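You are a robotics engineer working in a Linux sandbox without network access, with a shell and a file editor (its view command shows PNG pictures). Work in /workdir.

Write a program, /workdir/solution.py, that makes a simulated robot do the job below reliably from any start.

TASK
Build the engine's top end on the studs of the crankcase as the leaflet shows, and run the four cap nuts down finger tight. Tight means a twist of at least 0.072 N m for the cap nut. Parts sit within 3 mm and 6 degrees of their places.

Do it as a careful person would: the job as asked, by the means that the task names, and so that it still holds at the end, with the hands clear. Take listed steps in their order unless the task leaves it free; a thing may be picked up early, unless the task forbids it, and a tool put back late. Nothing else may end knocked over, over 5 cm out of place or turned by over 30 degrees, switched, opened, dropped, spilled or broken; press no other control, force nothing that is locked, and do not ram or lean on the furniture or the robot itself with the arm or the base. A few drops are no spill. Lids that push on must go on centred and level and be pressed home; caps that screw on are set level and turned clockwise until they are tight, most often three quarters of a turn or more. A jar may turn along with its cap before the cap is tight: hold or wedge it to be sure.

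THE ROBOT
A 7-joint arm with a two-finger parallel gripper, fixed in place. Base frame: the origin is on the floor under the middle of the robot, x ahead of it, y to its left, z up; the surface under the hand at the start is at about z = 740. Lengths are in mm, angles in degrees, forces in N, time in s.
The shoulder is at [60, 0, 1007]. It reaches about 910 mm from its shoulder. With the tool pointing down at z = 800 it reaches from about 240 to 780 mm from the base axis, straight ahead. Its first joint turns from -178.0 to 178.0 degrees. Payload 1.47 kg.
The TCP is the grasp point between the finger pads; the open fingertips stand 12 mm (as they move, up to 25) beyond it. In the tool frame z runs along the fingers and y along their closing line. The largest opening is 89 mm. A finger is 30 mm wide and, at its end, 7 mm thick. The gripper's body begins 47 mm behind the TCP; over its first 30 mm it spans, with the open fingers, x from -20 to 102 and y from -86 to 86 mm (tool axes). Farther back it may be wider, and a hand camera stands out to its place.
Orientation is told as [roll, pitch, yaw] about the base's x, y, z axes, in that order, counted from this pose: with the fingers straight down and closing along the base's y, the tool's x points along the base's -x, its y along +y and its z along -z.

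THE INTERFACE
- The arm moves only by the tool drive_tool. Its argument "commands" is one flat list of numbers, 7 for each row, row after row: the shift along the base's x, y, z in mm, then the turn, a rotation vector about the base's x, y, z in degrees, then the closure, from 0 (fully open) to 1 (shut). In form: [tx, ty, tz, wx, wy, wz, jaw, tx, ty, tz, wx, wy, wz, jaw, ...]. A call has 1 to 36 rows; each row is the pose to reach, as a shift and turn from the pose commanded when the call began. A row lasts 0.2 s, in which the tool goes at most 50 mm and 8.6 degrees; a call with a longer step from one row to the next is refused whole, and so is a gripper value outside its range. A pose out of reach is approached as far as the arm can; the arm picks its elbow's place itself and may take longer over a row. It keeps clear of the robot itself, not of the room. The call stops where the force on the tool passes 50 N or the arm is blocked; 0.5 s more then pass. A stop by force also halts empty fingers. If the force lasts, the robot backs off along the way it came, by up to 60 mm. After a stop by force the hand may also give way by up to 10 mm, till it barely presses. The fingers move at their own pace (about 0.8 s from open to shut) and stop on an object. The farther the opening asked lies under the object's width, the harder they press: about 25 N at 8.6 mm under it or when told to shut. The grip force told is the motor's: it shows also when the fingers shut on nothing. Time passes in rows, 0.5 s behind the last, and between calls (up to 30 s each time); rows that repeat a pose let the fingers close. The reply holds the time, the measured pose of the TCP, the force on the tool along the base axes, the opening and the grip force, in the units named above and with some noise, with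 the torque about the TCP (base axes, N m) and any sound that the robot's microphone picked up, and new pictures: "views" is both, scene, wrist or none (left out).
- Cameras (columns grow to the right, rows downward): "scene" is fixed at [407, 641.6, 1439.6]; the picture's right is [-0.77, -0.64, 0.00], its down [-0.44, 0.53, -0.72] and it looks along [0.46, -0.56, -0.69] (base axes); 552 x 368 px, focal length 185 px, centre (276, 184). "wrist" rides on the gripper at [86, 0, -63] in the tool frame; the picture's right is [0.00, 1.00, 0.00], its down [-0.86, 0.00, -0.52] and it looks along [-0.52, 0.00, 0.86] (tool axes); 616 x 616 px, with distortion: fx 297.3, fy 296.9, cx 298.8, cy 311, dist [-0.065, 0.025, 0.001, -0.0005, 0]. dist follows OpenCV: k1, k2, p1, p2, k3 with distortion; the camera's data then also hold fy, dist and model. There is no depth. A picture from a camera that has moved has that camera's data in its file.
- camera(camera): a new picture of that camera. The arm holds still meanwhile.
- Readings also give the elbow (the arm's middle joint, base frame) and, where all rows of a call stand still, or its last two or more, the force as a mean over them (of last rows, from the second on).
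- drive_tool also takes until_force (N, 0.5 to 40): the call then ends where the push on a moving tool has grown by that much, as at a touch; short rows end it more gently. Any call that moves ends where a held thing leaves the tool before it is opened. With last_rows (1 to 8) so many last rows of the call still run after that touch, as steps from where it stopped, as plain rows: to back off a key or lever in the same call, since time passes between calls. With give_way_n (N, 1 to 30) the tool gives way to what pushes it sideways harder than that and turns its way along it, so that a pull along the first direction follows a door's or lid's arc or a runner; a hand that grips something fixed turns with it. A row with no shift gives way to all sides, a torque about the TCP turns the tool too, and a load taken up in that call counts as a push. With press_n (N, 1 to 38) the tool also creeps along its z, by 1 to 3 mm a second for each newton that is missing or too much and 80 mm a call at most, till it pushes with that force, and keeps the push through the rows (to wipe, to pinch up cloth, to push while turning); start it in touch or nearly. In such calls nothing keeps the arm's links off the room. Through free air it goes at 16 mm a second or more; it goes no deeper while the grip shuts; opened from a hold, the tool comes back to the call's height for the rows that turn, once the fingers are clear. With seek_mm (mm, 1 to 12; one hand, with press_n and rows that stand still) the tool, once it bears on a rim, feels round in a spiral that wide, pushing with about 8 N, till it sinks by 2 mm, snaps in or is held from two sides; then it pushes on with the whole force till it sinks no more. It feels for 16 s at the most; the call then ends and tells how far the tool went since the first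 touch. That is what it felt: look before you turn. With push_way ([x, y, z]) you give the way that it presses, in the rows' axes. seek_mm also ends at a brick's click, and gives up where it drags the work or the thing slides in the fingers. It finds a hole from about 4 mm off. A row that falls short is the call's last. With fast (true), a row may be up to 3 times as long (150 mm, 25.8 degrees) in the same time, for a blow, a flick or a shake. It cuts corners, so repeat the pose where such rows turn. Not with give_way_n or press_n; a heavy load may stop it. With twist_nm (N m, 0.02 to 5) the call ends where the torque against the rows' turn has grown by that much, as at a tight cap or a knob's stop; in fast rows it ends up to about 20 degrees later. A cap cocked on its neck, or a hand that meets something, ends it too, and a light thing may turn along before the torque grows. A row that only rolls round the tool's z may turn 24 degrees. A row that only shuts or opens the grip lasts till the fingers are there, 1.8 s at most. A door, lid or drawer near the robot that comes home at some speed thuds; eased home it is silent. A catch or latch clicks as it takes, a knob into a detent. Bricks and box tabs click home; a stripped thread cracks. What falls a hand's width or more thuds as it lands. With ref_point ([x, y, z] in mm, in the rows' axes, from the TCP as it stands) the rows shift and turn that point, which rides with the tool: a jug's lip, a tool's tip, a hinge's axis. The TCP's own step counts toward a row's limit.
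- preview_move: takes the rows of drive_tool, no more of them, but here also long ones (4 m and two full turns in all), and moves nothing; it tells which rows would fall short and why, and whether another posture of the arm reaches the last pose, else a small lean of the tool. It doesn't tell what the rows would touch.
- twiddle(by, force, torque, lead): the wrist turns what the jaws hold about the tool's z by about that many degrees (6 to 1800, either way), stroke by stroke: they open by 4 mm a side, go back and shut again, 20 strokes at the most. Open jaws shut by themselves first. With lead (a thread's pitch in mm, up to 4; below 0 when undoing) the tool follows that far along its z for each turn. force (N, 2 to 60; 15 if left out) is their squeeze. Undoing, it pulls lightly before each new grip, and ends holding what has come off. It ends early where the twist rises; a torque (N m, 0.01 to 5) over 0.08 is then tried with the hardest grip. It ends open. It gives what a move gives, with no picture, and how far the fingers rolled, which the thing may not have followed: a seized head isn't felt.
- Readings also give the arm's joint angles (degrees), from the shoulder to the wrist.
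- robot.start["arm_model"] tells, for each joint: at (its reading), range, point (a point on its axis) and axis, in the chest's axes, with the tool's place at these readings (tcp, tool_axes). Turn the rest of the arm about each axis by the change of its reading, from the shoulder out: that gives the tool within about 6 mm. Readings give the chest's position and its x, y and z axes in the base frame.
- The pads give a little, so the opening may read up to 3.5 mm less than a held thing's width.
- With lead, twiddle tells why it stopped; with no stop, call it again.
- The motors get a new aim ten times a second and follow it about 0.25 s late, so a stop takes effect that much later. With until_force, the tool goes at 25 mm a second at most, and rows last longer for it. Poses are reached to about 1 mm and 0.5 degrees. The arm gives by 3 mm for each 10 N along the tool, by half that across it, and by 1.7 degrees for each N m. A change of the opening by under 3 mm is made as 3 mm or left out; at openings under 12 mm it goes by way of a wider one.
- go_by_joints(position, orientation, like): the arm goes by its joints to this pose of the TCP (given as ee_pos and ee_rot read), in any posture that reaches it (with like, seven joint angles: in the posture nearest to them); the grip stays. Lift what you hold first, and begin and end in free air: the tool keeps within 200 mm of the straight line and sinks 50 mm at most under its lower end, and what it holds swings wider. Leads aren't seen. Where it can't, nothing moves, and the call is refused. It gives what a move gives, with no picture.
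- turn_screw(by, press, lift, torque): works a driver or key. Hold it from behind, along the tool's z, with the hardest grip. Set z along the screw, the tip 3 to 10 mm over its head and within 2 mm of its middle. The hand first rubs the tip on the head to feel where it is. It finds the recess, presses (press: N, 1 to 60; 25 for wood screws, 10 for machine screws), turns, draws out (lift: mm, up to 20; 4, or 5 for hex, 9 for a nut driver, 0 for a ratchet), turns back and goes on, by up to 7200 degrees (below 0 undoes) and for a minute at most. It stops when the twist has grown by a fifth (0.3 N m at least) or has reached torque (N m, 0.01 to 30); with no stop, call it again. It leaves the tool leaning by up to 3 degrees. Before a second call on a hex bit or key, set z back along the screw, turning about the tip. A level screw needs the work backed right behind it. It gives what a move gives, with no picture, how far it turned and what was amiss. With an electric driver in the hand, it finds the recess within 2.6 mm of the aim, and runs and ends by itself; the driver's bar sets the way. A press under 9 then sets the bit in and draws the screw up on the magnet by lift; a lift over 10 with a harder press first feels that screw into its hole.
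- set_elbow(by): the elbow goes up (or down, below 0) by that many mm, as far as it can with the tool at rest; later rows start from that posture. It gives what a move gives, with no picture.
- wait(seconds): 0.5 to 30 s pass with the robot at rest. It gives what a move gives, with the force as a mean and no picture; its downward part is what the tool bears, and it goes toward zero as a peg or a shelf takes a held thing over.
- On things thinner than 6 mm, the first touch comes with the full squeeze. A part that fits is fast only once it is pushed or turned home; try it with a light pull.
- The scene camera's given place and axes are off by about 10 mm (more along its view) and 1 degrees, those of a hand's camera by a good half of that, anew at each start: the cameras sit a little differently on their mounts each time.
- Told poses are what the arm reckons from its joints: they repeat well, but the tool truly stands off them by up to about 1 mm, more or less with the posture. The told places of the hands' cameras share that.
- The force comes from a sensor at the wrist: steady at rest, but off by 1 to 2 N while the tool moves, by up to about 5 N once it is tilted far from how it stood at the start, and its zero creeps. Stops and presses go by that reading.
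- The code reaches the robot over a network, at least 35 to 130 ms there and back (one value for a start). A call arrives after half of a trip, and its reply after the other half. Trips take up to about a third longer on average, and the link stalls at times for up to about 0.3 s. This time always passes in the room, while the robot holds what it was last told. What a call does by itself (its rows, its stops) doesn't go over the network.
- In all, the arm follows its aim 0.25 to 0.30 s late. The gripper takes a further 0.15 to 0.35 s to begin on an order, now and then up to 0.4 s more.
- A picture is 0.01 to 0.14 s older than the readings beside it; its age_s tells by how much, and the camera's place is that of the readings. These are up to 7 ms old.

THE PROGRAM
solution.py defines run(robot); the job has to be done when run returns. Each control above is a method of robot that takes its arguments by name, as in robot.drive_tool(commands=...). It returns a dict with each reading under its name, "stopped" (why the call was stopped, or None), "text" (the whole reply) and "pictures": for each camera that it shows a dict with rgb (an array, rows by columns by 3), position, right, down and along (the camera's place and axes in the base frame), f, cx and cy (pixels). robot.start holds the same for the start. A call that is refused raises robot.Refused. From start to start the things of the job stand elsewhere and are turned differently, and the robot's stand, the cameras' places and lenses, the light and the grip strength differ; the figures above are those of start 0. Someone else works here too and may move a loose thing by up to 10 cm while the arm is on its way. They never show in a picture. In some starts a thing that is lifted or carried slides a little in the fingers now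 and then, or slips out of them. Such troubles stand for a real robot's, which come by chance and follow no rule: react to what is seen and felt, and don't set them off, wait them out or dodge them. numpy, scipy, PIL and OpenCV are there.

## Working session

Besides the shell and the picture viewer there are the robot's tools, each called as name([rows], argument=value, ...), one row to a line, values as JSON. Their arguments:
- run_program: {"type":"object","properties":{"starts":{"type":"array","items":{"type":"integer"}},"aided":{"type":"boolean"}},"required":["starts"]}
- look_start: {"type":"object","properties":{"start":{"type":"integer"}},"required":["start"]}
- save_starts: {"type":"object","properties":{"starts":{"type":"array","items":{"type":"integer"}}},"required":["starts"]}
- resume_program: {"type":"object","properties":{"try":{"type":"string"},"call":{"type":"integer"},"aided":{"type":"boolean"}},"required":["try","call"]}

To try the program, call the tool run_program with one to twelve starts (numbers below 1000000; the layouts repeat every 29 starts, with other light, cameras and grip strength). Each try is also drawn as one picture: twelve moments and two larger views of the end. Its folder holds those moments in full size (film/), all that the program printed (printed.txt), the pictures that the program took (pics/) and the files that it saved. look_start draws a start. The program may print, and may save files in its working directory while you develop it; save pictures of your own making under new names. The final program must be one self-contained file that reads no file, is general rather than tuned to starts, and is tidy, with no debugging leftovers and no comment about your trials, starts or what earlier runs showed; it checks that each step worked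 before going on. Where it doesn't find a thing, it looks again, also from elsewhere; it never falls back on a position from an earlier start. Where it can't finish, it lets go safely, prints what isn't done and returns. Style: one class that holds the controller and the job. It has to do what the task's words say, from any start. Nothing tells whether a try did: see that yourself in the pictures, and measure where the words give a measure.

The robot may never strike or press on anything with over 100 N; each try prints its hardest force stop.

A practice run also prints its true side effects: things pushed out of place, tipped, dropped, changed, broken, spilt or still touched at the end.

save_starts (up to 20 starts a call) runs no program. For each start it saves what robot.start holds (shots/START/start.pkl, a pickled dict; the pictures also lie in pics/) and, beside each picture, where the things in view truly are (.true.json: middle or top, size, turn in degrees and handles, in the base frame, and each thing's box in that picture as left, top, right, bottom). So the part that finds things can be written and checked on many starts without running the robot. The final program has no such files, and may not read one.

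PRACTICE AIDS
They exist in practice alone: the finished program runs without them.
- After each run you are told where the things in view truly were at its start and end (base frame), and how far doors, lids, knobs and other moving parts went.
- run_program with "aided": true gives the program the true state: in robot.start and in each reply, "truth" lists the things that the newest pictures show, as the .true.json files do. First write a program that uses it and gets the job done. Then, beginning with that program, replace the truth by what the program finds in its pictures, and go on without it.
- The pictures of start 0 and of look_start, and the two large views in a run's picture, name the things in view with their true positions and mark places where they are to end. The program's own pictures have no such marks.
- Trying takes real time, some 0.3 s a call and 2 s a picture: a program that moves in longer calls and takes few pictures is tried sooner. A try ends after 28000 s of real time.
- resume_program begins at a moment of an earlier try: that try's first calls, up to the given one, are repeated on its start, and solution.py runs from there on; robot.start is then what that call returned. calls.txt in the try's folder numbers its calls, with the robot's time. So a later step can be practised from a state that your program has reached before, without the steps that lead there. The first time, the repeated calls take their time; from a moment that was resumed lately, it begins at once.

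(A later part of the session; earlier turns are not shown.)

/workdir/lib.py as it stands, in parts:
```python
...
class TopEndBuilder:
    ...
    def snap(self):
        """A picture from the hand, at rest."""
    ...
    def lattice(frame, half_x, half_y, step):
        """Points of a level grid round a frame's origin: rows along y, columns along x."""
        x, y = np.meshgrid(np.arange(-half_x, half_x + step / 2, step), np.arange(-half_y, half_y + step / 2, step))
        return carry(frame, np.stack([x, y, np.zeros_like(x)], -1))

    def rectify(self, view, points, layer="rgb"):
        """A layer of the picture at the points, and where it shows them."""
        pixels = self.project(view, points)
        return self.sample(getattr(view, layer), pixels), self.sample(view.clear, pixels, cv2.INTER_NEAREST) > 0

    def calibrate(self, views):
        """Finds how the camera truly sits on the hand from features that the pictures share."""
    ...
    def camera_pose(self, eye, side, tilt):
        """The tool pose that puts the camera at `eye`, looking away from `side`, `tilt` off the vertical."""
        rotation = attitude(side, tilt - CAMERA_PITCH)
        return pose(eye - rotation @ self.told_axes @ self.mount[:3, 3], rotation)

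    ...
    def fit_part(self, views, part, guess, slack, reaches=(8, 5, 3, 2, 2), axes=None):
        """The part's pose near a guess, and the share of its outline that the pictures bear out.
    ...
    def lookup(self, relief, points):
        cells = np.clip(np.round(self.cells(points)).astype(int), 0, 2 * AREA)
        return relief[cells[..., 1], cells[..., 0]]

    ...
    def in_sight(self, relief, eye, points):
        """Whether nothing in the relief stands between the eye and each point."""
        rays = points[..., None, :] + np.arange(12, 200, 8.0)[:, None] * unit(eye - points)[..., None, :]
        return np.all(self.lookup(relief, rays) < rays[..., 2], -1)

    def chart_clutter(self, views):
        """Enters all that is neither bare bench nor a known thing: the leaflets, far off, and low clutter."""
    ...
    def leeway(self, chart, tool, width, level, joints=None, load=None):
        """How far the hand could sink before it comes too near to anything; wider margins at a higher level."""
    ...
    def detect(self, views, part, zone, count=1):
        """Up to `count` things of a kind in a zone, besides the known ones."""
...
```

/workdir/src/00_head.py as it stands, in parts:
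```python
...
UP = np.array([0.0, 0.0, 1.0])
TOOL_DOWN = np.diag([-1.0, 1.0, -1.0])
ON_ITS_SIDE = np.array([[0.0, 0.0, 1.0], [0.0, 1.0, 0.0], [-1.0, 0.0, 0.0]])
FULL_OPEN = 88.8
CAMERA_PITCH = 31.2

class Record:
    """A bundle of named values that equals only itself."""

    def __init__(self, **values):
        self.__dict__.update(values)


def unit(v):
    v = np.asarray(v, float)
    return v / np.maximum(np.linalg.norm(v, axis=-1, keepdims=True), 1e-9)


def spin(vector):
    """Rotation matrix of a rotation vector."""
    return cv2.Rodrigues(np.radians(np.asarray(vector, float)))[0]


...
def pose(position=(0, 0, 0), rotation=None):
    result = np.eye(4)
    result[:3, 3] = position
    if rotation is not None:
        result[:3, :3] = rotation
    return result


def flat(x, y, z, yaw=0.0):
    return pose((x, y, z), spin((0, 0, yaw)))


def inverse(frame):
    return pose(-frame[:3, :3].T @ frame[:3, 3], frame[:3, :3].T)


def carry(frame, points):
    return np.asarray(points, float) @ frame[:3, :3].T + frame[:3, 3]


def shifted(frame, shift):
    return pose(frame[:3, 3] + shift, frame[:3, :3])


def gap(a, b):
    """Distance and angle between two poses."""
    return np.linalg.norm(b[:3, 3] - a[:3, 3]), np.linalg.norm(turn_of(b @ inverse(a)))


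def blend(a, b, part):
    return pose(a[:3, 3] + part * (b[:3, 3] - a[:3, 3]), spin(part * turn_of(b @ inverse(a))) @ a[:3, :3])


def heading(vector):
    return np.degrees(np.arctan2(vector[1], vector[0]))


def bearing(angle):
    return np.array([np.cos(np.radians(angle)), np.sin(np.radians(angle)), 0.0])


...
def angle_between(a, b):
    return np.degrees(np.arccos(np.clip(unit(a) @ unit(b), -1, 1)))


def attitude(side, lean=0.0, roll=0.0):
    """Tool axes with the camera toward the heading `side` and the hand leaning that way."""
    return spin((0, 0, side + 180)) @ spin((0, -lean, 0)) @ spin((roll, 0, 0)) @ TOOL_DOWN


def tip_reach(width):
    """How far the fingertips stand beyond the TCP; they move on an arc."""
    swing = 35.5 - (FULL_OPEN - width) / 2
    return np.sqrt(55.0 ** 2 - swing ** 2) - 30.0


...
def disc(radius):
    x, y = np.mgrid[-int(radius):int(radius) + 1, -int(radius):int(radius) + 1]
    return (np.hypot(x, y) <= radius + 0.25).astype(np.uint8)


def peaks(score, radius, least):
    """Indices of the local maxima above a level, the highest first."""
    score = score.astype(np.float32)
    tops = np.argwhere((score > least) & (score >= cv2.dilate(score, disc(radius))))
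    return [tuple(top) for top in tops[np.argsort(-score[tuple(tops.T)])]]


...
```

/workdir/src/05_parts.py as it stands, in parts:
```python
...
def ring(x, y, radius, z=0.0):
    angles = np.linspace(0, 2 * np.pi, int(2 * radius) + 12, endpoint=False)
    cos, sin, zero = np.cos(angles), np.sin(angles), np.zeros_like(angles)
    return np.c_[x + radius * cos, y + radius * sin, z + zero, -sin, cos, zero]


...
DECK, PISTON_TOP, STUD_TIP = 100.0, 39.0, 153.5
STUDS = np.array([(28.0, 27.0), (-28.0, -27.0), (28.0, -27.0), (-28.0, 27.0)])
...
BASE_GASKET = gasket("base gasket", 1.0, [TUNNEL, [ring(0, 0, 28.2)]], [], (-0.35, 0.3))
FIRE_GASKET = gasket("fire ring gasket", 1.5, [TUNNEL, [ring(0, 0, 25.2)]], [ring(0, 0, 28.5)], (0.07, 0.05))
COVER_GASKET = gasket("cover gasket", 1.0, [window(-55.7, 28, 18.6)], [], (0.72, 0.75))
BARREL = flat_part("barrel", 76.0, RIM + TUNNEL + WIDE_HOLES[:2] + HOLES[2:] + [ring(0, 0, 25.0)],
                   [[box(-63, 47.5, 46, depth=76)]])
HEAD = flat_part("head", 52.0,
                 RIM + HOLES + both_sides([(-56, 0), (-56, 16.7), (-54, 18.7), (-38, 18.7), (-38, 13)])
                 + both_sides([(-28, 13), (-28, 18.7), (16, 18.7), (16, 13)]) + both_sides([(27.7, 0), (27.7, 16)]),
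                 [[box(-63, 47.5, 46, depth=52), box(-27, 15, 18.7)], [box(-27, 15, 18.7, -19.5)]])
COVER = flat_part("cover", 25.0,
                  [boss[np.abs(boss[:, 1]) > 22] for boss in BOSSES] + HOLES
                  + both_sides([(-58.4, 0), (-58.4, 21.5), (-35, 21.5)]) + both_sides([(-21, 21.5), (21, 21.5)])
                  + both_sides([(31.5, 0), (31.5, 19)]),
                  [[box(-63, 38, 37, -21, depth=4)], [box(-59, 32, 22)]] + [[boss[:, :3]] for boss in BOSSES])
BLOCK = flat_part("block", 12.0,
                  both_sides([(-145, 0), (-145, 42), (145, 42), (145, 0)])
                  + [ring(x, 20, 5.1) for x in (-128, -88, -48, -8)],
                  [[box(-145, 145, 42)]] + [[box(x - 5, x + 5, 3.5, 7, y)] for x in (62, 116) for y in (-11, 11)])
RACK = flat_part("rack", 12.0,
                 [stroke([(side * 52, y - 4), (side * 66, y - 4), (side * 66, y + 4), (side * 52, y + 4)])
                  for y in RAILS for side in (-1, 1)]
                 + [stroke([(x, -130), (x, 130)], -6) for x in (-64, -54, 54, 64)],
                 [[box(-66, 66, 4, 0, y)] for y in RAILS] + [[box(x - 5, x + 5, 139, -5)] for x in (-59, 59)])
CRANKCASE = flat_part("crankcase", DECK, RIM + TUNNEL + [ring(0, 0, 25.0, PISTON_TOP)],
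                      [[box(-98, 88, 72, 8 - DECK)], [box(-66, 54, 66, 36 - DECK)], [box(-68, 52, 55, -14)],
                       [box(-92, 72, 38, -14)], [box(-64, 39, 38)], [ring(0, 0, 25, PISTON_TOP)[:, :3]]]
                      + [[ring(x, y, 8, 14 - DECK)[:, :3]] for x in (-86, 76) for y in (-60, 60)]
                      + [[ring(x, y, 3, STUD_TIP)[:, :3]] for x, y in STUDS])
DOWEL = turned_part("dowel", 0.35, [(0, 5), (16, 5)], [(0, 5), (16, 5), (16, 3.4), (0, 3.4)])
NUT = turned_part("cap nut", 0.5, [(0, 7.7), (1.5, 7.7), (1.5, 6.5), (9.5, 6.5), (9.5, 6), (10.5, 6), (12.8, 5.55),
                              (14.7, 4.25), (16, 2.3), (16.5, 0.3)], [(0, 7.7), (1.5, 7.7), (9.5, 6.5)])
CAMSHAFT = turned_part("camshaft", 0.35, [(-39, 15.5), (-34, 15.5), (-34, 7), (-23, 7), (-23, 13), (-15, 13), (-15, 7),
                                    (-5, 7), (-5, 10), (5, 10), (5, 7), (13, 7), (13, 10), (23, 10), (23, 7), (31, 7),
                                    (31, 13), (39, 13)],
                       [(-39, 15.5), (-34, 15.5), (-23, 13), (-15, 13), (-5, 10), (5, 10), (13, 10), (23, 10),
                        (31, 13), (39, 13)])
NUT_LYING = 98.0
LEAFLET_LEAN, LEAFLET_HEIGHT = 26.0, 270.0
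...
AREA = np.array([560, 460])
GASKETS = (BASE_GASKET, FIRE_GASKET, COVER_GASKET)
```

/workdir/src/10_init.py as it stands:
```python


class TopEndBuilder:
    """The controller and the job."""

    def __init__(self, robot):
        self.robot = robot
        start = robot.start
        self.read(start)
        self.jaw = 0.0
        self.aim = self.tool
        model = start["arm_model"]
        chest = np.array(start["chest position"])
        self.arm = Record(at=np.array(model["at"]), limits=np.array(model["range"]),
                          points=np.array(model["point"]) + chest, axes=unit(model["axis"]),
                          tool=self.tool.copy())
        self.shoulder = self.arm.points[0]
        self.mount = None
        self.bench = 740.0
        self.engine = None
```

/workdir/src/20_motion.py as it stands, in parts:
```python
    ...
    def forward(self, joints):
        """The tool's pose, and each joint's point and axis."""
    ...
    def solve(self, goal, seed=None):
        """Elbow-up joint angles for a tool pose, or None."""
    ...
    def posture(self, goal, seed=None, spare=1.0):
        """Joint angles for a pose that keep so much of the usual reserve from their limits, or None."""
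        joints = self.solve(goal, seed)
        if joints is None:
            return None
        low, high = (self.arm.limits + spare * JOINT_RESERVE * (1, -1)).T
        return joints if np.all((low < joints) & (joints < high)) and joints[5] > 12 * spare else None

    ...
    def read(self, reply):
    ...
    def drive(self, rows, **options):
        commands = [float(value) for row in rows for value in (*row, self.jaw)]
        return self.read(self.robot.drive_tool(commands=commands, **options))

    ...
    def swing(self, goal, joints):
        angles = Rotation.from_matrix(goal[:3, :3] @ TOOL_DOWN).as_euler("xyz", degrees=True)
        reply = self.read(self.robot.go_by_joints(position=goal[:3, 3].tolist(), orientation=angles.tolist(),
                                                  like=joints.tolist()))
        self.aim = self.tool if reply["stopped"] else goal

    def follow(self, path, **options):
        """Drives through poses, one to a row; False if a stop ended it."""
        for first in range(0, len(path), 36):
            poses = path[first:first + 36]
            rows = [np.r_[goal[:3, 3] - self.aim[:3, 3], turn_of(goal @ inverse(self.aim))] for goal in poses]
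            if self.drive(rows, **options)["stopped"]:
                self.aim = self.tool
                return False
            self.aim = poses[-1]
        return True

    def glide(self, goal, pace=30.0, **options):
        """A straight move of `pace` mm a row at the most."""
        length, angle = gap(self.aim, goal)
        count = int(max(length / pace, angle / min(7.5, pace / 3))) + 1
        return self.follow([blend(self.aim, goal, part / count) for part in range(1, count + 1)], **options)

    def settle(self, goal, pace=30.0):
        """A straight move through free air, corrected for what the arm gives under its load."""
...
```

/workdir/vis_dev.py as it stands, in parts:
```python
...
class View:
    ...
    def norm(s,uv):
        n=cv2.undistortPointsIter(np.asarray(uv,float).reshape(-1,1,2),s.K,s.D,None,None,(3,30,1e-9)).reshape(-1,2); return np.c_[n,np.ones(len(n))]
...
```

```bash
cd /workdir; python3 - <<'EOF'
import re
s=open('src/05_parts.py').read()
i=s.index('NUT_LYING =')
s=s[:i]+'''GASKETS = (BASE_GASKET, FIRE_GASKET, COVER_GASKET)
STACK = ([(DOWEL, pose((*stud, -8))) for stud in STUDS[:2]]
         + [(BASE_GASKET, pose((0, 0, 1))), (BARREL, pose((0, 0, 65)))]
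         + [(DOWEL, pose((*stud, 57))) for stud in STUDS[:2]]
         + [(FIRE_GASKET, pose((0, 0, 66.5))), (HEAD, pose((0, 0, 118.5))),
            (CAMSHAFT, pose((-14.3, 0, 118), ON_ITS_SIDE)), (COVER_GASKET, pose((0, 0, 119.5))),
            (COVER, pose((0, 0, 144.5)))]
         + [(NUT, pose((*stud, 144.5))) for stud in STUDS])
NUT_LYING = 98.0
RESTS = {NUT: {0: 0, 10: 0.3, 20: 1, 30: 2.5, NUT_LYING: 7, 80: 8, 120: 8},
         DOWEL: {0: 0, 10: 1, 18: 3, 90: 7}, CAMSHAFT: {90: 0}}
LEAFLET_LEAN, LEAFLET_HEIGHT = 26.0, 270.0
MARGINS = (1, 3, 6, 10, 16, 24)
BOWL = np.vstack([ring(0, 0, np.sin(angle), -np.cos(angle))[:, :3] for angle in np.radians([10, 30, 50, 70, 90])])
JOINT_RESERVE = np.array([(10, 10), (10, 10), (10, 10), (18, 8), (15, 15), (10, 10), (18, 18)])
TALLEST, CRUISE, CEILING = 85.0, 310.0, 440.0
HOVER = 22.0
AREA = np.array([560, 460])


@functools.cache
def bulk(part):
    """Points all over a part's outside, or over the box that holds it."""
    cloud = np.vstack([solid[0] for solid in part.solids])
    if part.profile is not None:
        return cloud
    low, high = cloud.min(0), cloud.max(0)
    xs, ys = (np.linspace(a, b, int((b - a) / 12) + 2) for a, b in zip(low[:2], high))
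    return np.array(list(itertools.product(xs, ys, (-part.height, 0))))
'''
open('src/05_parts.py','w').write(s)

s=open('src/00_head.py').read()
s=s.replace('''class Record:''','''class Mishap(Exception):
    """A step didn't go as planned; it may be tried again."""


class Record:''')
open('src/00_head.py','w').write(s)

s=open('src/10_init.py').read()
s=s[:s.index('        self.mount = None')]+'''        self.mount = self.told_axes = None
        self.bench = 740.0
        self.area = self.engine = self.ground = self.bench_top = None
        self.overviews = []
        self.things = []
        self.built = []
        self.held = None
        self.failed = []
        self.scans = 0
'''
open('src/10_init.py','w').write(s)

s=open('src/20_motion.py').read()
s=s.replace('''        for first in range(0, len(path), 36):
            poses = path[first:first + 36]
''','''        for start in range(0, len(path), 22):
            poses = path[start:start + 22]
''')
s=s.replace('''            if self.drive(rows, **options)["stopped"]:
                self.aim = self.tool
                return False
            self.aim = poses[-1]
''','''            stopped = self.drive(rows, **options)["stopped"]
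            arrived = not stopped and np.all(np.less(gap(self.tool, poses[-1]), (6, 3)))
            self.aim = poses[-1] if arrived else self.tool
            self.check_hold()
            if not arrived:
                return False
''')
s=s.replace('''"""Drives through poses, one to a row; False if a stop ended it."""''','''"""Drives through poses, one to a row; False if it stopped or fell short."""''')
s+='''
    def check_hold(self):
        if self.held and (self.width < self.held.least or "left" in (self.reply["stopped"] or "")):
            name, self.held = self.held.part.name, None
            raise Mishap(f"the {name} has left the fingers")
'''
open('src/20_motion.py','w').write(s)
EOF
cat > src/55_travel.py <<'EOF'

    # ------------------------------------------------------------------ getting about

    def ascent(self, tool, joints, height, spare=0.7):
        """Steps from a pose up toward a height over the bench, drawn sideways only as far as the reach demands."""
        way = [Record(tool=tool, joints=joints, drawn=False)]
        outward = unit((tool[:3, 3] - self.shoulder) * (1, 1, 0))
        while (last := way[-1]).tool[2, 3] < self.bench + height:
            for pull in (0, -6, -12, 8, -20, -30, 20):
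                tool = shifted(last.tool, 25 * UP + pull * outward)
                if (joints := self.posture(tool, last.joints, spare)) is not None:
                    way.append(Record(tool=tool, joints=joints, drawn=last.drawn or pull != 0))
                    break
            else:
                break
        return way

    def crossing(self, start, end):
        """Steps from one posture to another, with all joints turning evenly."""
        errors = [step.tool @ inverse(self.forward(step.joints)[0]) for step in (start, end)]

        def step_at(part):
            joints = start.joints + part * (end.joints - start.joints)
            return Record(tool=blend(*errors, part) @ self.forward(joints)[0], joints=joints)

        probes = [step_at(part).tool for part in np.linspace(0, 1, 9)]
        count = int(8 * np.max([np.divide(gap(a, b), (30, 7)) for a, b in zip(probes, probes[1:])])) + 1
        return [step_at(part) for part in np.linspace(0, 1, count + 1)]

    def skyline(self):
        """The chart to travel by: a part may have been put anywhere since it was last seen."""
        return [np.maximum(layer, self.bench + TALLEST) for layer in self.chart()]

    def clears(self, skyline, tool, joints):
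        load = carry(self.held.grip, bulk(self.held.part)) if self.held else None
        return self.leeway(skyline, tool, self.width, 3, joints, load) >= 15

    def route(self, goal):
        """The legs of the lowest clear way to a pose: up, across and down."""
        skyline = self.skyline()
        ways = [self.ascent(self.aim, self.joints, CEILING, -1), self.ascent(goal, self.solve(goal), CEILING)]
        for height in np.arange(max(self.aim[2, 3], goal[2, 3]), max(way[-1].tool[2, 3] for way in ways) + 25, 25):
            up, down = (way[:1 + sum(step.tool[2, 3] < height - 1 for step in way)] for way in ways)
            across = self.crossing(up[-1], down[-1])
            if all(self.clears(skyline, step.tool, step.joints) for step in across):
                return up, across, down[::-1]
        raise Mishap("there is no clear way for the arm")

    def travel(self, goal):
        for _ in range(3):
            if all(self.follow([step.tool for step in leg[1:]]) for leg in self.route(goal)):
                return
            if self.reply["stopped"]:
                raise Mishap(f"the arm was stopped on its way: {self.reply['stopped']}")
        raise Mishap("the arm fell short of its way")

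    def rise(self):
        """Goes up till the hand and its load are clear of everything."""
        skyline, path = self.skyline(), []
        for step in self.ascent(self.aim, self.joints, CEILING, -1):
            path.append(step.tool)
            if self.clears(skyline, step.tool, step.joints):
                break
        return len(path) < 2 or self.glide(path[1], 8) and self.follow(path[2:])

    def approach(self, goal):
        """Travels to the first clear place over a pose; returns the steps down from there."""
        skyline, path = self.skyline(), []
        for step in self.ascent(goal, self.solve(goal), CEILING):
            path.append(step.tool)
            if len(path) > 1 and self.clears(skyline, step.tool, step.joints):
                break
        self.travel(path[-1])
        return path[-2::-1]

    def descend(self, path):
        """Goes down by steps, feeling for anything in the way; returns how far it stayed off the last."""
        if self.follow(path[:-1], until_force=7) and self.settle(self.aim) and self.glide(path[-1], 5, until_force=6):
            self.settle(path[-1])
        return gap(self.tool, path[-1])[0]
EOF
cat > src/57_looking.py <<'EOF'

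    # ------------------------------------------------------------------ looking about

    def look(self, point, distance=215.0, slant=28.0, side=None, unlike=()):
        """A picture of a point: from about that far, that slant and that side, as reach and room allow."""
        skyline, relief, options = self.skyline(), self.relief(), []
        side = heading(self.aim[:3, 0]) if side is None else side
        for turn, tilt, farther in itertools.product(range(-180, 180, 30), range(-30, 51, 10), (0, 45, 100)):
            direction = np.sin(np.radians(tilt)) * bearing(side + turn) + np.cos(np.radians(tilt)) * UP
            cost = abs(abs(tilt) - slant) / 10 + abs(tilt - CAMERA_PITCH) / 40 + farther / 40 + abs(turn) / 100
            cost += 10 * any(angle_between(direction, view.eye[:3, 3] - point) < 35 for view in unlike)
            eye = point + (distance + farther) * direction
            options.append((cost + 6 * (not self.in_sight(relief, eye, point + 4 * UP)), eye, side + turn, tilt))
        for _, *stand in sorted(options, key=first):
            tool = self.camera_pose(*stand)
            if (joints := self.posture(tool)) is not None and self.clears(skyline, tool, joints):
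                self.travel(tool)
                return self.snap()
        raise Mishap("there is no place to look from")

    def look_twice(self, point):
        view = self.look(point)
        return [view, self.look(point, unlike=[view])]

    def find_stand(self):
        """Looks round for the red plate under the crankcase; its place becomes the middle of the work area."""
        self.overviews.append(self.snap())
        foot, ahead = self.shoulder * (1, 1, 0), heading(self.tool[:3, 3] - self.shoulder)
        for turns in ((-35, 0, 35), (75, -75), (-115, 115)):
            for turn in turns:
                goal = self.camera_pose(foot + 450 * bearing(ahead + turn) + (self.bench + 490) * UP, ahead + turn + 25, 8)
                self.swing(goal, self.solve(goal))
                self.overviews.append(self.snap())
            score, centre, yaw = self.spot_plate(self.overviews)
            if score > 200:
                yaw += 180 * (bearing(yaw + 90) @ (centre - foot) < 0)
                self.area = flat(*centre[:2], self.bench, yaw) @ pose((5, 0, 0))
                return
        raise Mishap("the crankcase is not in sight")

    def spot_plate(self, views):
        """The score, middle and yaw of the best match for the plate's red border."""
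        grid = self.lattice(flat(*self.shoulder[:2], self.bench + 8), 800, 800, 4)
        red, count = 0.0, 1e-3
        for view in views:
            tint, seen = self.rectify(view, grid, "tint")
            red, count = red + (seen & (tint[..., 0] > 0.8) & (tint[..., 1] < 0.35)), count + seen
        red, matches = np.minimum(1, 2 * red / count).astype(np.float32), []
        for yaw in range(0, 180, 3):
            local = np.abs(self.lattice(flat(0, 0, 0, -yaw), 140, 140, 4))
            outside = np.maximum(local[..., 0] - 93, local[..., 1] - 72)
            score = cv2.filter2D(red, -1, np.float32(np.abs(outside + 11) < 11) - (np.abs(outside - 15.5) < 9.5))
            matches.append((score.max(), grid.reshape(-1, 3)[score.argmax()], yaw))
        return max(matches, key=first)

    def scan(self):
        """Pictures of the whole work area, from other places each time."""
        shift, views = 45 * (self.scans > 0) * bearing(137 * self.scans), []
        for index, (x, y) in enumerate([(-255, -130), (-255, 130), (-85, 130), (-85, -130),
                                        (85, -130), (85, 130), (255, 130), (255, -130)]):
            point = carry(self.area, shift + (x, y, 0))
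            side = heading(point - self.shoulder) + 70 * (-1) ** (index + self.scans + 1)
            views.append(self.look(point, 385, 8, side))
        self.scans += 1
        return views

    def survey(self):
        """Finds the crankcase, trues the camera, and finds all the parts."""
        self.find_stand()
        beyond = np.arange(-AREA[1], AREA[1] + 1.0)[:, None] + np.zeros(2 * AREA[0] + 1) - 190
        self.ground = np.float32(self.bench + np.clip(beyond / np.tan(np.radians(LEAFLET_LEAN)), 0, LEAFLET_HEIGHT))
        case = Record(part=CRANKCASE, pose=shifted(self.area, DECK * UP))
        self.things, self.built = [case], [case]
        views = self.scan()
        middle = carry(case.pose, (0, 0, 100))
        close = [self.look(middle, side=heading(middle - self.shoulder) + turn) for turn in (-135, -45, 45, 135)]
        self.overviews += views + close
        if self.calibrate(self.overviews) < 200:
            raise Mishap("the pictures have too little in common to true the camera")
        case.pose, share = self.fit_part(close, CRANKCASE, case.pose, (6, 6, 1, 0.1, 0.1, 3), (12, 8, 5, 3, 2))
        if share < 0.4:
            raise Mishap("the crankcase's deck is not made out")
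        self.engine = flat(*case.pose[:2, 3], self.bench + DECK, heading(case.pose[:3, 0]))
        self.take_stock(views + close)

    def take_stock(self, views):
        """Forgets where the loose things were, and finds them in the pictures."""
        self.things = list(self.built)
        zone = Record(frame=self.area, half=(400, 320))
        for part in (BLOCK, RACK, BARREL, HEAD, COVER, *GASKETS, CAMSHAFT, NUT, DOWEL):
            count = (4 if part in (NUT, DOWEL) else 1) - sum(thing.part is part for thing in self.built)
            if count:
                self.things += self.detect(views, part, zone, count)
        self.chart_clutter(self.overviews + views)

    def locate(self, thing):
        """Measures a thing from close by."""
        part, middle = thing.part, self.middle(thing.part, thing.pose)
        views = self.look_twice(np.r_[middle[:2], carry(thing.pose, bulk(part))[:, 2].max()])
        half = np.abs(bulk(part)).max() + 25
        self.things.remove(thing)
        found = self.detect(views, part, Record(frame=flat(*middle[:2], self.bench), half=(half, half)))
        if not found:
            raise Mishap(f"the {part.name} is not where it was seen")
        thing.pose, thing.measured = found[0].pose, True
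        self.things.append(thing)
EOF
cat > src/60_grasps.py <<'EOF'

    # ------------------------------------------------------------------ ways to take a thing

    @staticmethod
    def pinch(point, rotation, on_pad, opening, hold, cost, squeeze=0.0, roll=0.0):
        """A grasp that puts a spot of the pads, given as (x, distance from the tips), at a point.

        A part that is taken with the hand rolled comes square to the pads as they shut.
        """
        spot = pose((-on_pad[0], 0, on_pad[1] - tip_reach(hold)))
        return Record(tool=pose(point, rotation @ spin((roll, 0, 0))) @ spot, square=pose(point, rotation) @ spot,
                      opening=opening, hold=hold, squeeze=squeeze, cost=cost)

    def grasps(self, thing):
        """All the ways to take a thing, with what speaks against each as its cost."""
        if thing.part.profile is None:
            return self.gasket_grasps(thing) if thing.part.tint else self.casting_grasps(thing)
        if thing.part is CAMSHAFT:
            return self.camshaft_grasps(thing)
        return self.standing_grasps(thing) if abs(thing.pose[2, 2]) > 0.7 else self.lying_grasps(thing)

    def gasket_grasps(self, thing):
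        """Grasps across the whole gasket, or across the strip at its end; the pads' lower corners hold it."""
        frame, strip = thing.pose, 13 if thing.part is FIRE_GASKET else 10
        for side, lean in itertools.product((0, 180), (0, 20, 35, 39, -20, -35, -45, -52)):
            corner = carry(frame, bearing(side) * 27 * np.sign(lean) - 4.5 * UP if lean else (-5, 0, -4.5))
            on_pad, cost = (15 * np.sign(lean), 0), abs(lean) / 30
            yield self.pinch(corner, frame[:3, :3] @ attitude(side, lean), on_pad, 84, 74, cost, 71)
            if lean:
                yield self.pinch(carry(frame, (38.3 - strip / 2, 0, -5)), frame[:3, :3] @ attitude(side + 90, lean),
                                 on_pad, strip + 10, strip, cost + 3, strip - 4)

    def casting_grasps(self, thing):
        """Grasps of the cover's body, or of a side wall of the barrel or the head."""
        part, frame = thing.part, thing.pose
        x, y, opening, hold = {BARREL: (0, 33, 37, 26), HEAD: (-6, 32.3, 38, 27), COVER: (-2, 0, 58, 44)}[part]
        leans = (0, 10, -10, 20, -20) + (30, -30) * (part is COVER)
        for side, wall, lean, roll in itertools.product((0, 180), (1, -1), leans, (0, 8, 15)):
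            depth = (17 if y else 18.5 - opening / 2 * np.sin(np.radians(roll))) - 15 * np.sin(np.radians(abs(lean)))
            if y or roll or wall > 0:
                yield self.pinch(carry(frame, (x, wall * y, -depth / 2)), frame[:3, :3] @ attitude(side, lean),
                                 (0, depth / 2 / np.cos(np.radians(lean))), opening, hold,
                                 side / 360 + abs(lean) / 7 + roll / 2.5, roll=roll * wall * (1 if side else -1))

    def camshaft_grasps(self, thing):
        """Grasps by the lobes, by the inner bearing, or end to end."""
        axis = thing.pose[:3, 2]
        level = spin((0, 0, heading(axis))) @ spin((0, angle_between(axis, UP) - 90, 0))
        for side, lean in itertools.product((0, 180), (0, 15, -15, 30, -30)):
            for (along, hold, cost), depth, roll in itertools.product(((9, 21, 0), (-9, 26, 2)), (6, 3.5), range(-30, 31, 10)):
                yield self.pinch(carry(thing.pose, (0, 0, along)), level @ attitude(side, lean, roll), (0, depth),
                                 hold + 10, hold, cost + side / 360 + abs(lean) / 10 + abs(roll) / 7 + (6 - depth) / 1.5)
            yield self.pinch(carry(thing.pose, (0, 0, -1)), level @ attitude(side + 90, lean), (0, 1), FULL_OPEN, 80,
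                             6 + abs(lean) / 20)

    def standing_grasps(self, thing):
        """Grasps of a dowel or nut that stands on either end; the lower corners of the pads just clear its footing."""
        part, upright = thing.part, thing.pose[2, 2] > 0
        foot = carry(thing.pose, (0, 0, 0 if upright else part.height))
        hold = 10 if part is DOWEL else 13 if upright else 15.5
        for side, lean in itertools.product(range(0, 360, 15), (0, 12, -12, 24, -24, 30, -30, 36, -40, -50)):
            sine = np.sin(np.radians(abs(lean)))
            edge = 3.5 + 4 * sine if upright else 9.0
            x = np.sign(lean) * np.clip(15 - (edge - 1.2) / max(sine, 0.1), 0, 9)
            edge = max(edge, 1.2 + (15 - abs(x)) * sine)
            for opening in (hold + 13, hold + 7):
                yield self.pinch(foot + edge * UP, attitude(side, lean), (x, 0), opening, hold,
                                 abs(lean) / 20 + (hold + 13 - opening) / 4)

    def lying_grasps(self, thing):
        """Grasps of a dowel or nut on its side: across its axis, or end to end."""
        part, radius = thing.part, thing.part.profile[0, 1]
        across = carry(thing.pose, (0, 0, 1 if part is NUT else part.height / 2))
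        for turn, lean in itertools.product((0, 180, 90, 270), (0, 15, -15, 25, -25, 35, -35, -45, -55)):
            point, hold = (self.middle(part, thing.pose), part.height) if turn % 180 else (across, 2 * radius)
            sine, cosine = np.sin(np.radians(abs(lean))), np.cos(np.radians(lean))
            depth = min(4.0, radius - 2)
            x = np.sign(lean) * np.clip(15 - (radius - 1.2 - depth * cosine) / max(sine, 0.1), 0, 11)
            point = point + UP * max(0.0, (15 - abs(x)) * sine + depth * cosine + 1.2 - radius)
            for opening in (hold + 12, hold + 6):
                yield self.pinch(point, attitude(heading(thing.pose[:3, 2]) + turn, lean), (x, depth), opening, hold,
                                 abs(lean) / 40 + (hold + 12 - opening) / 4 + turn % 180 / 90)

    # ------------------------------------------------------------------ choosing a grasp

    def room(self, chart, tool, widths):
        """The highest level of margins that the hand keeps at a pose, or -1."""
        for level in range(4):
            if min(self.leeway(chart, tool, width, level) for width in widths) < 0:
                return level - 1
        return 3

    def reachable(self, chart, tool, width, load=None):
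        """Whether the arm can come straight down to a pose, and get there from above the studs."""
        joints = self.posture(tool)
        if joints is None or self.leeway(chart, tool, width, 0, joints) < 0:
            return False
        way = self.ascent(tool, joints, CRUISE)
        return len(way) > 1 and not way[1].drawn and way[-1].tool[2, 3] >= self.bench + CRUISE and all(
            self.leeway(chart, step.tool, width, 1, step.joints, load) >= 0 for step in way if step.drawn)

    def choose(self, thing, seat, without=()):
        """The best grasp, or None. Its plan leads onto the seat or, if that is better, to a free place on the bench."""
        part, chart, options, plans, best = thing.part, self.chart([thing, *without]), [], {}, None
        sites = self.sites(thing)
        for grasp in self.grasps(thing):
            room = self.room(chart, grasp.tool, (grasp.opening, grasp.hold))
            if room >= 0:
                grasp.grip = inverse(grasp.square) @ thing.pose
                if part is DOWEL and grasp.grip[2, 2] > 0:
                    grasp.grip = grasp.grip @ pose(part.height * UP, TOOL_DOWN)
                grasp.cost += (3.0, 1.2, 0.4, 0.0)[room]
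                grasp.cost += 4 * sum(np.all(np.less(gap(grasp.tool, tool), (12, 25))) for tool in self.failed)
                options.append(grasp)
        for grasp in sorted(options, key=lambda grasp: grasp.cost):
            if best and grasp.cost >= best.cost:
                break
            if self.posture(grasp.tool) is None:
                continue
            key = tuple(np.round(grasp.grip[:3, 2:] * (30, 1)).flat) if part in (DOWEL, NUT) else id(grasp)
            if key not in plans:
                plans[key] = self.plan(chart, thing, seat, sites, grasp.grip, grasp.hold)
            if plan := plans[key]:
                grasp.cost, grasp.seats = grasp.cost + plan.cost, plan.seats
                if (not best or grasp.cost < best.cost) and self.reachable(chart, grasp.tool, grasp.opening,
                                                                           carry(grasp.grip, bulk(part))):
                    best = grasp
        return best

    def plan(self, chart, thing, seat, sites, grip, hold):
        """What is best done with a thing in this grip, or None; each setting down makes the next one dearer."""
        seating = None if seat is None else self.seating(chart, thing.part, seat, grip, hold + 9)
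        detour = 7 * (1 + thing.relaid)
        if seating and seating.cost < detour:
            return seating
        parking = self.parking(chart, thing.part, sites, grip, hold + 9)
        if parking:
            parking.cost += detour
        return min(filter(None, (seating, parking)), key=lambda plan: plan.cost, default=None)

    def seating(self, chart, part, seat, grip, release):
        """The best way to bring a held part down onto its seat: the part's pose there, and how far it must fall."""
        entry, best = self.entry_height(part, seat), None
        if part is NUT and (angle_between(grip[:3, 2], -UP) > 4 or np.hypot(*grip[:2, 3]) > 2.5):
            return None
        if part is CAMSHAFT:
            axis = TOOL_DOWN @ grip[:3, 2]
            turns = [heading(np.linalg.solve(grip[:3, :3], -UP)[:2] * -1) * -1 + 0 * axis[0]]
        for turn in range(0, 360, 15) if part in (DOWEL, NUT) else (0,):
            target = seat @ flat(0, 0, 0, turn)
            above = shifted(target, entry * UP) @ inverse(grip)
            falls = [max(0.0, entry - self.leeway(chart, above, release, level)) for level in (0, 1)]
            cost = falls[0] / (4 if part.tint else 12) + min(falls[1] - falls[0], 20) / 30
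            if falls[0] > entry - 6 and part is not NUT or best and cost >= best.cost:
                continue
            low = shifted(target, falls[0] * UP) @ inverse(grip)
            joints = self.posture(shifted(above, HOVER * UP))
            if joints is not None and (lower := self.posture(low, joints)) is not None:
                cost += abs(joints[6]) / 200
                if (not best or cost < best.cost) and self.leeway(chart, low, release, 0, lower) > -0.1:
                    best = Record(seats=True, target=target, fall=falls[0], entry=entry, cost=cost)
        return best

    def entry_height(self, part, seat):
        """How far over its seat a part is when it meets the studs' tips."""
        return self.engine[2, 3] + STUD_TIP - carry(seat, bulk(part))[:, 2].min()

    def sites(self, thing):
        """A few free, level places to set a thing down; for a gasket, the free places on the rack."""
        part, relief = thing.part, self.relief([thing])
        if part.tint:
            places = [rack.pose @ pose((12.4, y, part.height)) for rack in self.things if rack.part is RACK
                      for y in (-112, 0, 112)]
            return [place for place in places if gap(place, thing.pose)[0] > 50
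                    and self.lookup(relief, carry(place, bulk(part))).max() < place[2, 3] - part.height + 0.3]
        grid = self.lattice(self.area, *AREA, 4)
        heights = cv2.dilate(relief, disc(2))[::4, ::4] - self.bench
        radius = (np.linalg.norm(bulk(part)[:, :2], axis=1).max() if part.profile is None else part.height) / 4
        level = heights - cv2.erode(heights, disc(0.6 * radius + 4)) < 1
        free = cv2.dilate(heights, disc(radius + 5)) < heights + 1
        inside = cv2.erode(self.bench_top[::4, ::4], disc(radius + 6)) > 0
        reach = np.linalg.norm((grid - self.shoulder)[..., :2], axis=-1)
        room = cv2.distanceTransform(np.uint8(heights < 30), cv2.DIST_L2, 5) * 4
        merit = 10 + np.minimum(room, 130) / 40 - np.maximum(np.abs(reach - 480) - 80, 0) / 40
        merit += np.minimum(cv2.distanceTransform(np.uint8(level & free), cv2.DIST_L2, 5), 5) / 5
        merit -= np.linalg.norm(grid - thing.pose[:3, 3], axis=-1) / 400
        merit *= level & free & inside & (heights < 14) & (np.abs(reach - 490) < 190)
        return [pose(grid[top] + heights[top] * UP) for top in peaks(merit, 15, 1)[:4]]

    def parking(self, chart, part, sites, grip, release):
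        """The best way to set a held part down: the tool's pose, and the part's pose once it has come to rest."""
        axis, options = TOOL_DOWN @ grip[:3, 2], []
        hinge = unit(np.cross(axis, UP) + (0, 1e-6, 0))
        for rank, site in enumerate(sites):
            if part.tint:
                options.append((rank, site @ inverse(grip), site[2, 3] - part.height))
                continue
            for (tilt, cost), side in itertools.product(RESTS.get(part, {0: 0}).items(), range(0, 360, 45)):
                tool = pose(rotation=spin(side * UP) @ spin(hinge * (angle_between(axis, UP) - tilt)) @ TOOL_DOWN)
                cloud = carry(tool @ grip, bulk(part))
                tool = shifted(tool, site[:3, 3] - np.r_[cloud[:, :2].mean(0), cloud[:, 2].min()])
                options.append((cost + rank / 3, tool, site[2, 3]))
        ranked = []
        for cost, tool, level in options:
            drop = max(0.3, -self.leeway(chart, tool, release, 1))
            if drop < (20 if part in (DOWEL, NUT) else 5):
                ranked.append((cost + drop / 8, shifted(tool, drop * UP), drop))
        for cost, tool, drop in sorted(ranked, key=first):
            if self.reachable(chart, tool, release, carry(grip, bulk(part))):
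                return Record(seats=False, tool=tool, rest=shifted(tool @ grip, -drop * UP), cost=cost)
        return None
EOF
```

```text
(no output)
```

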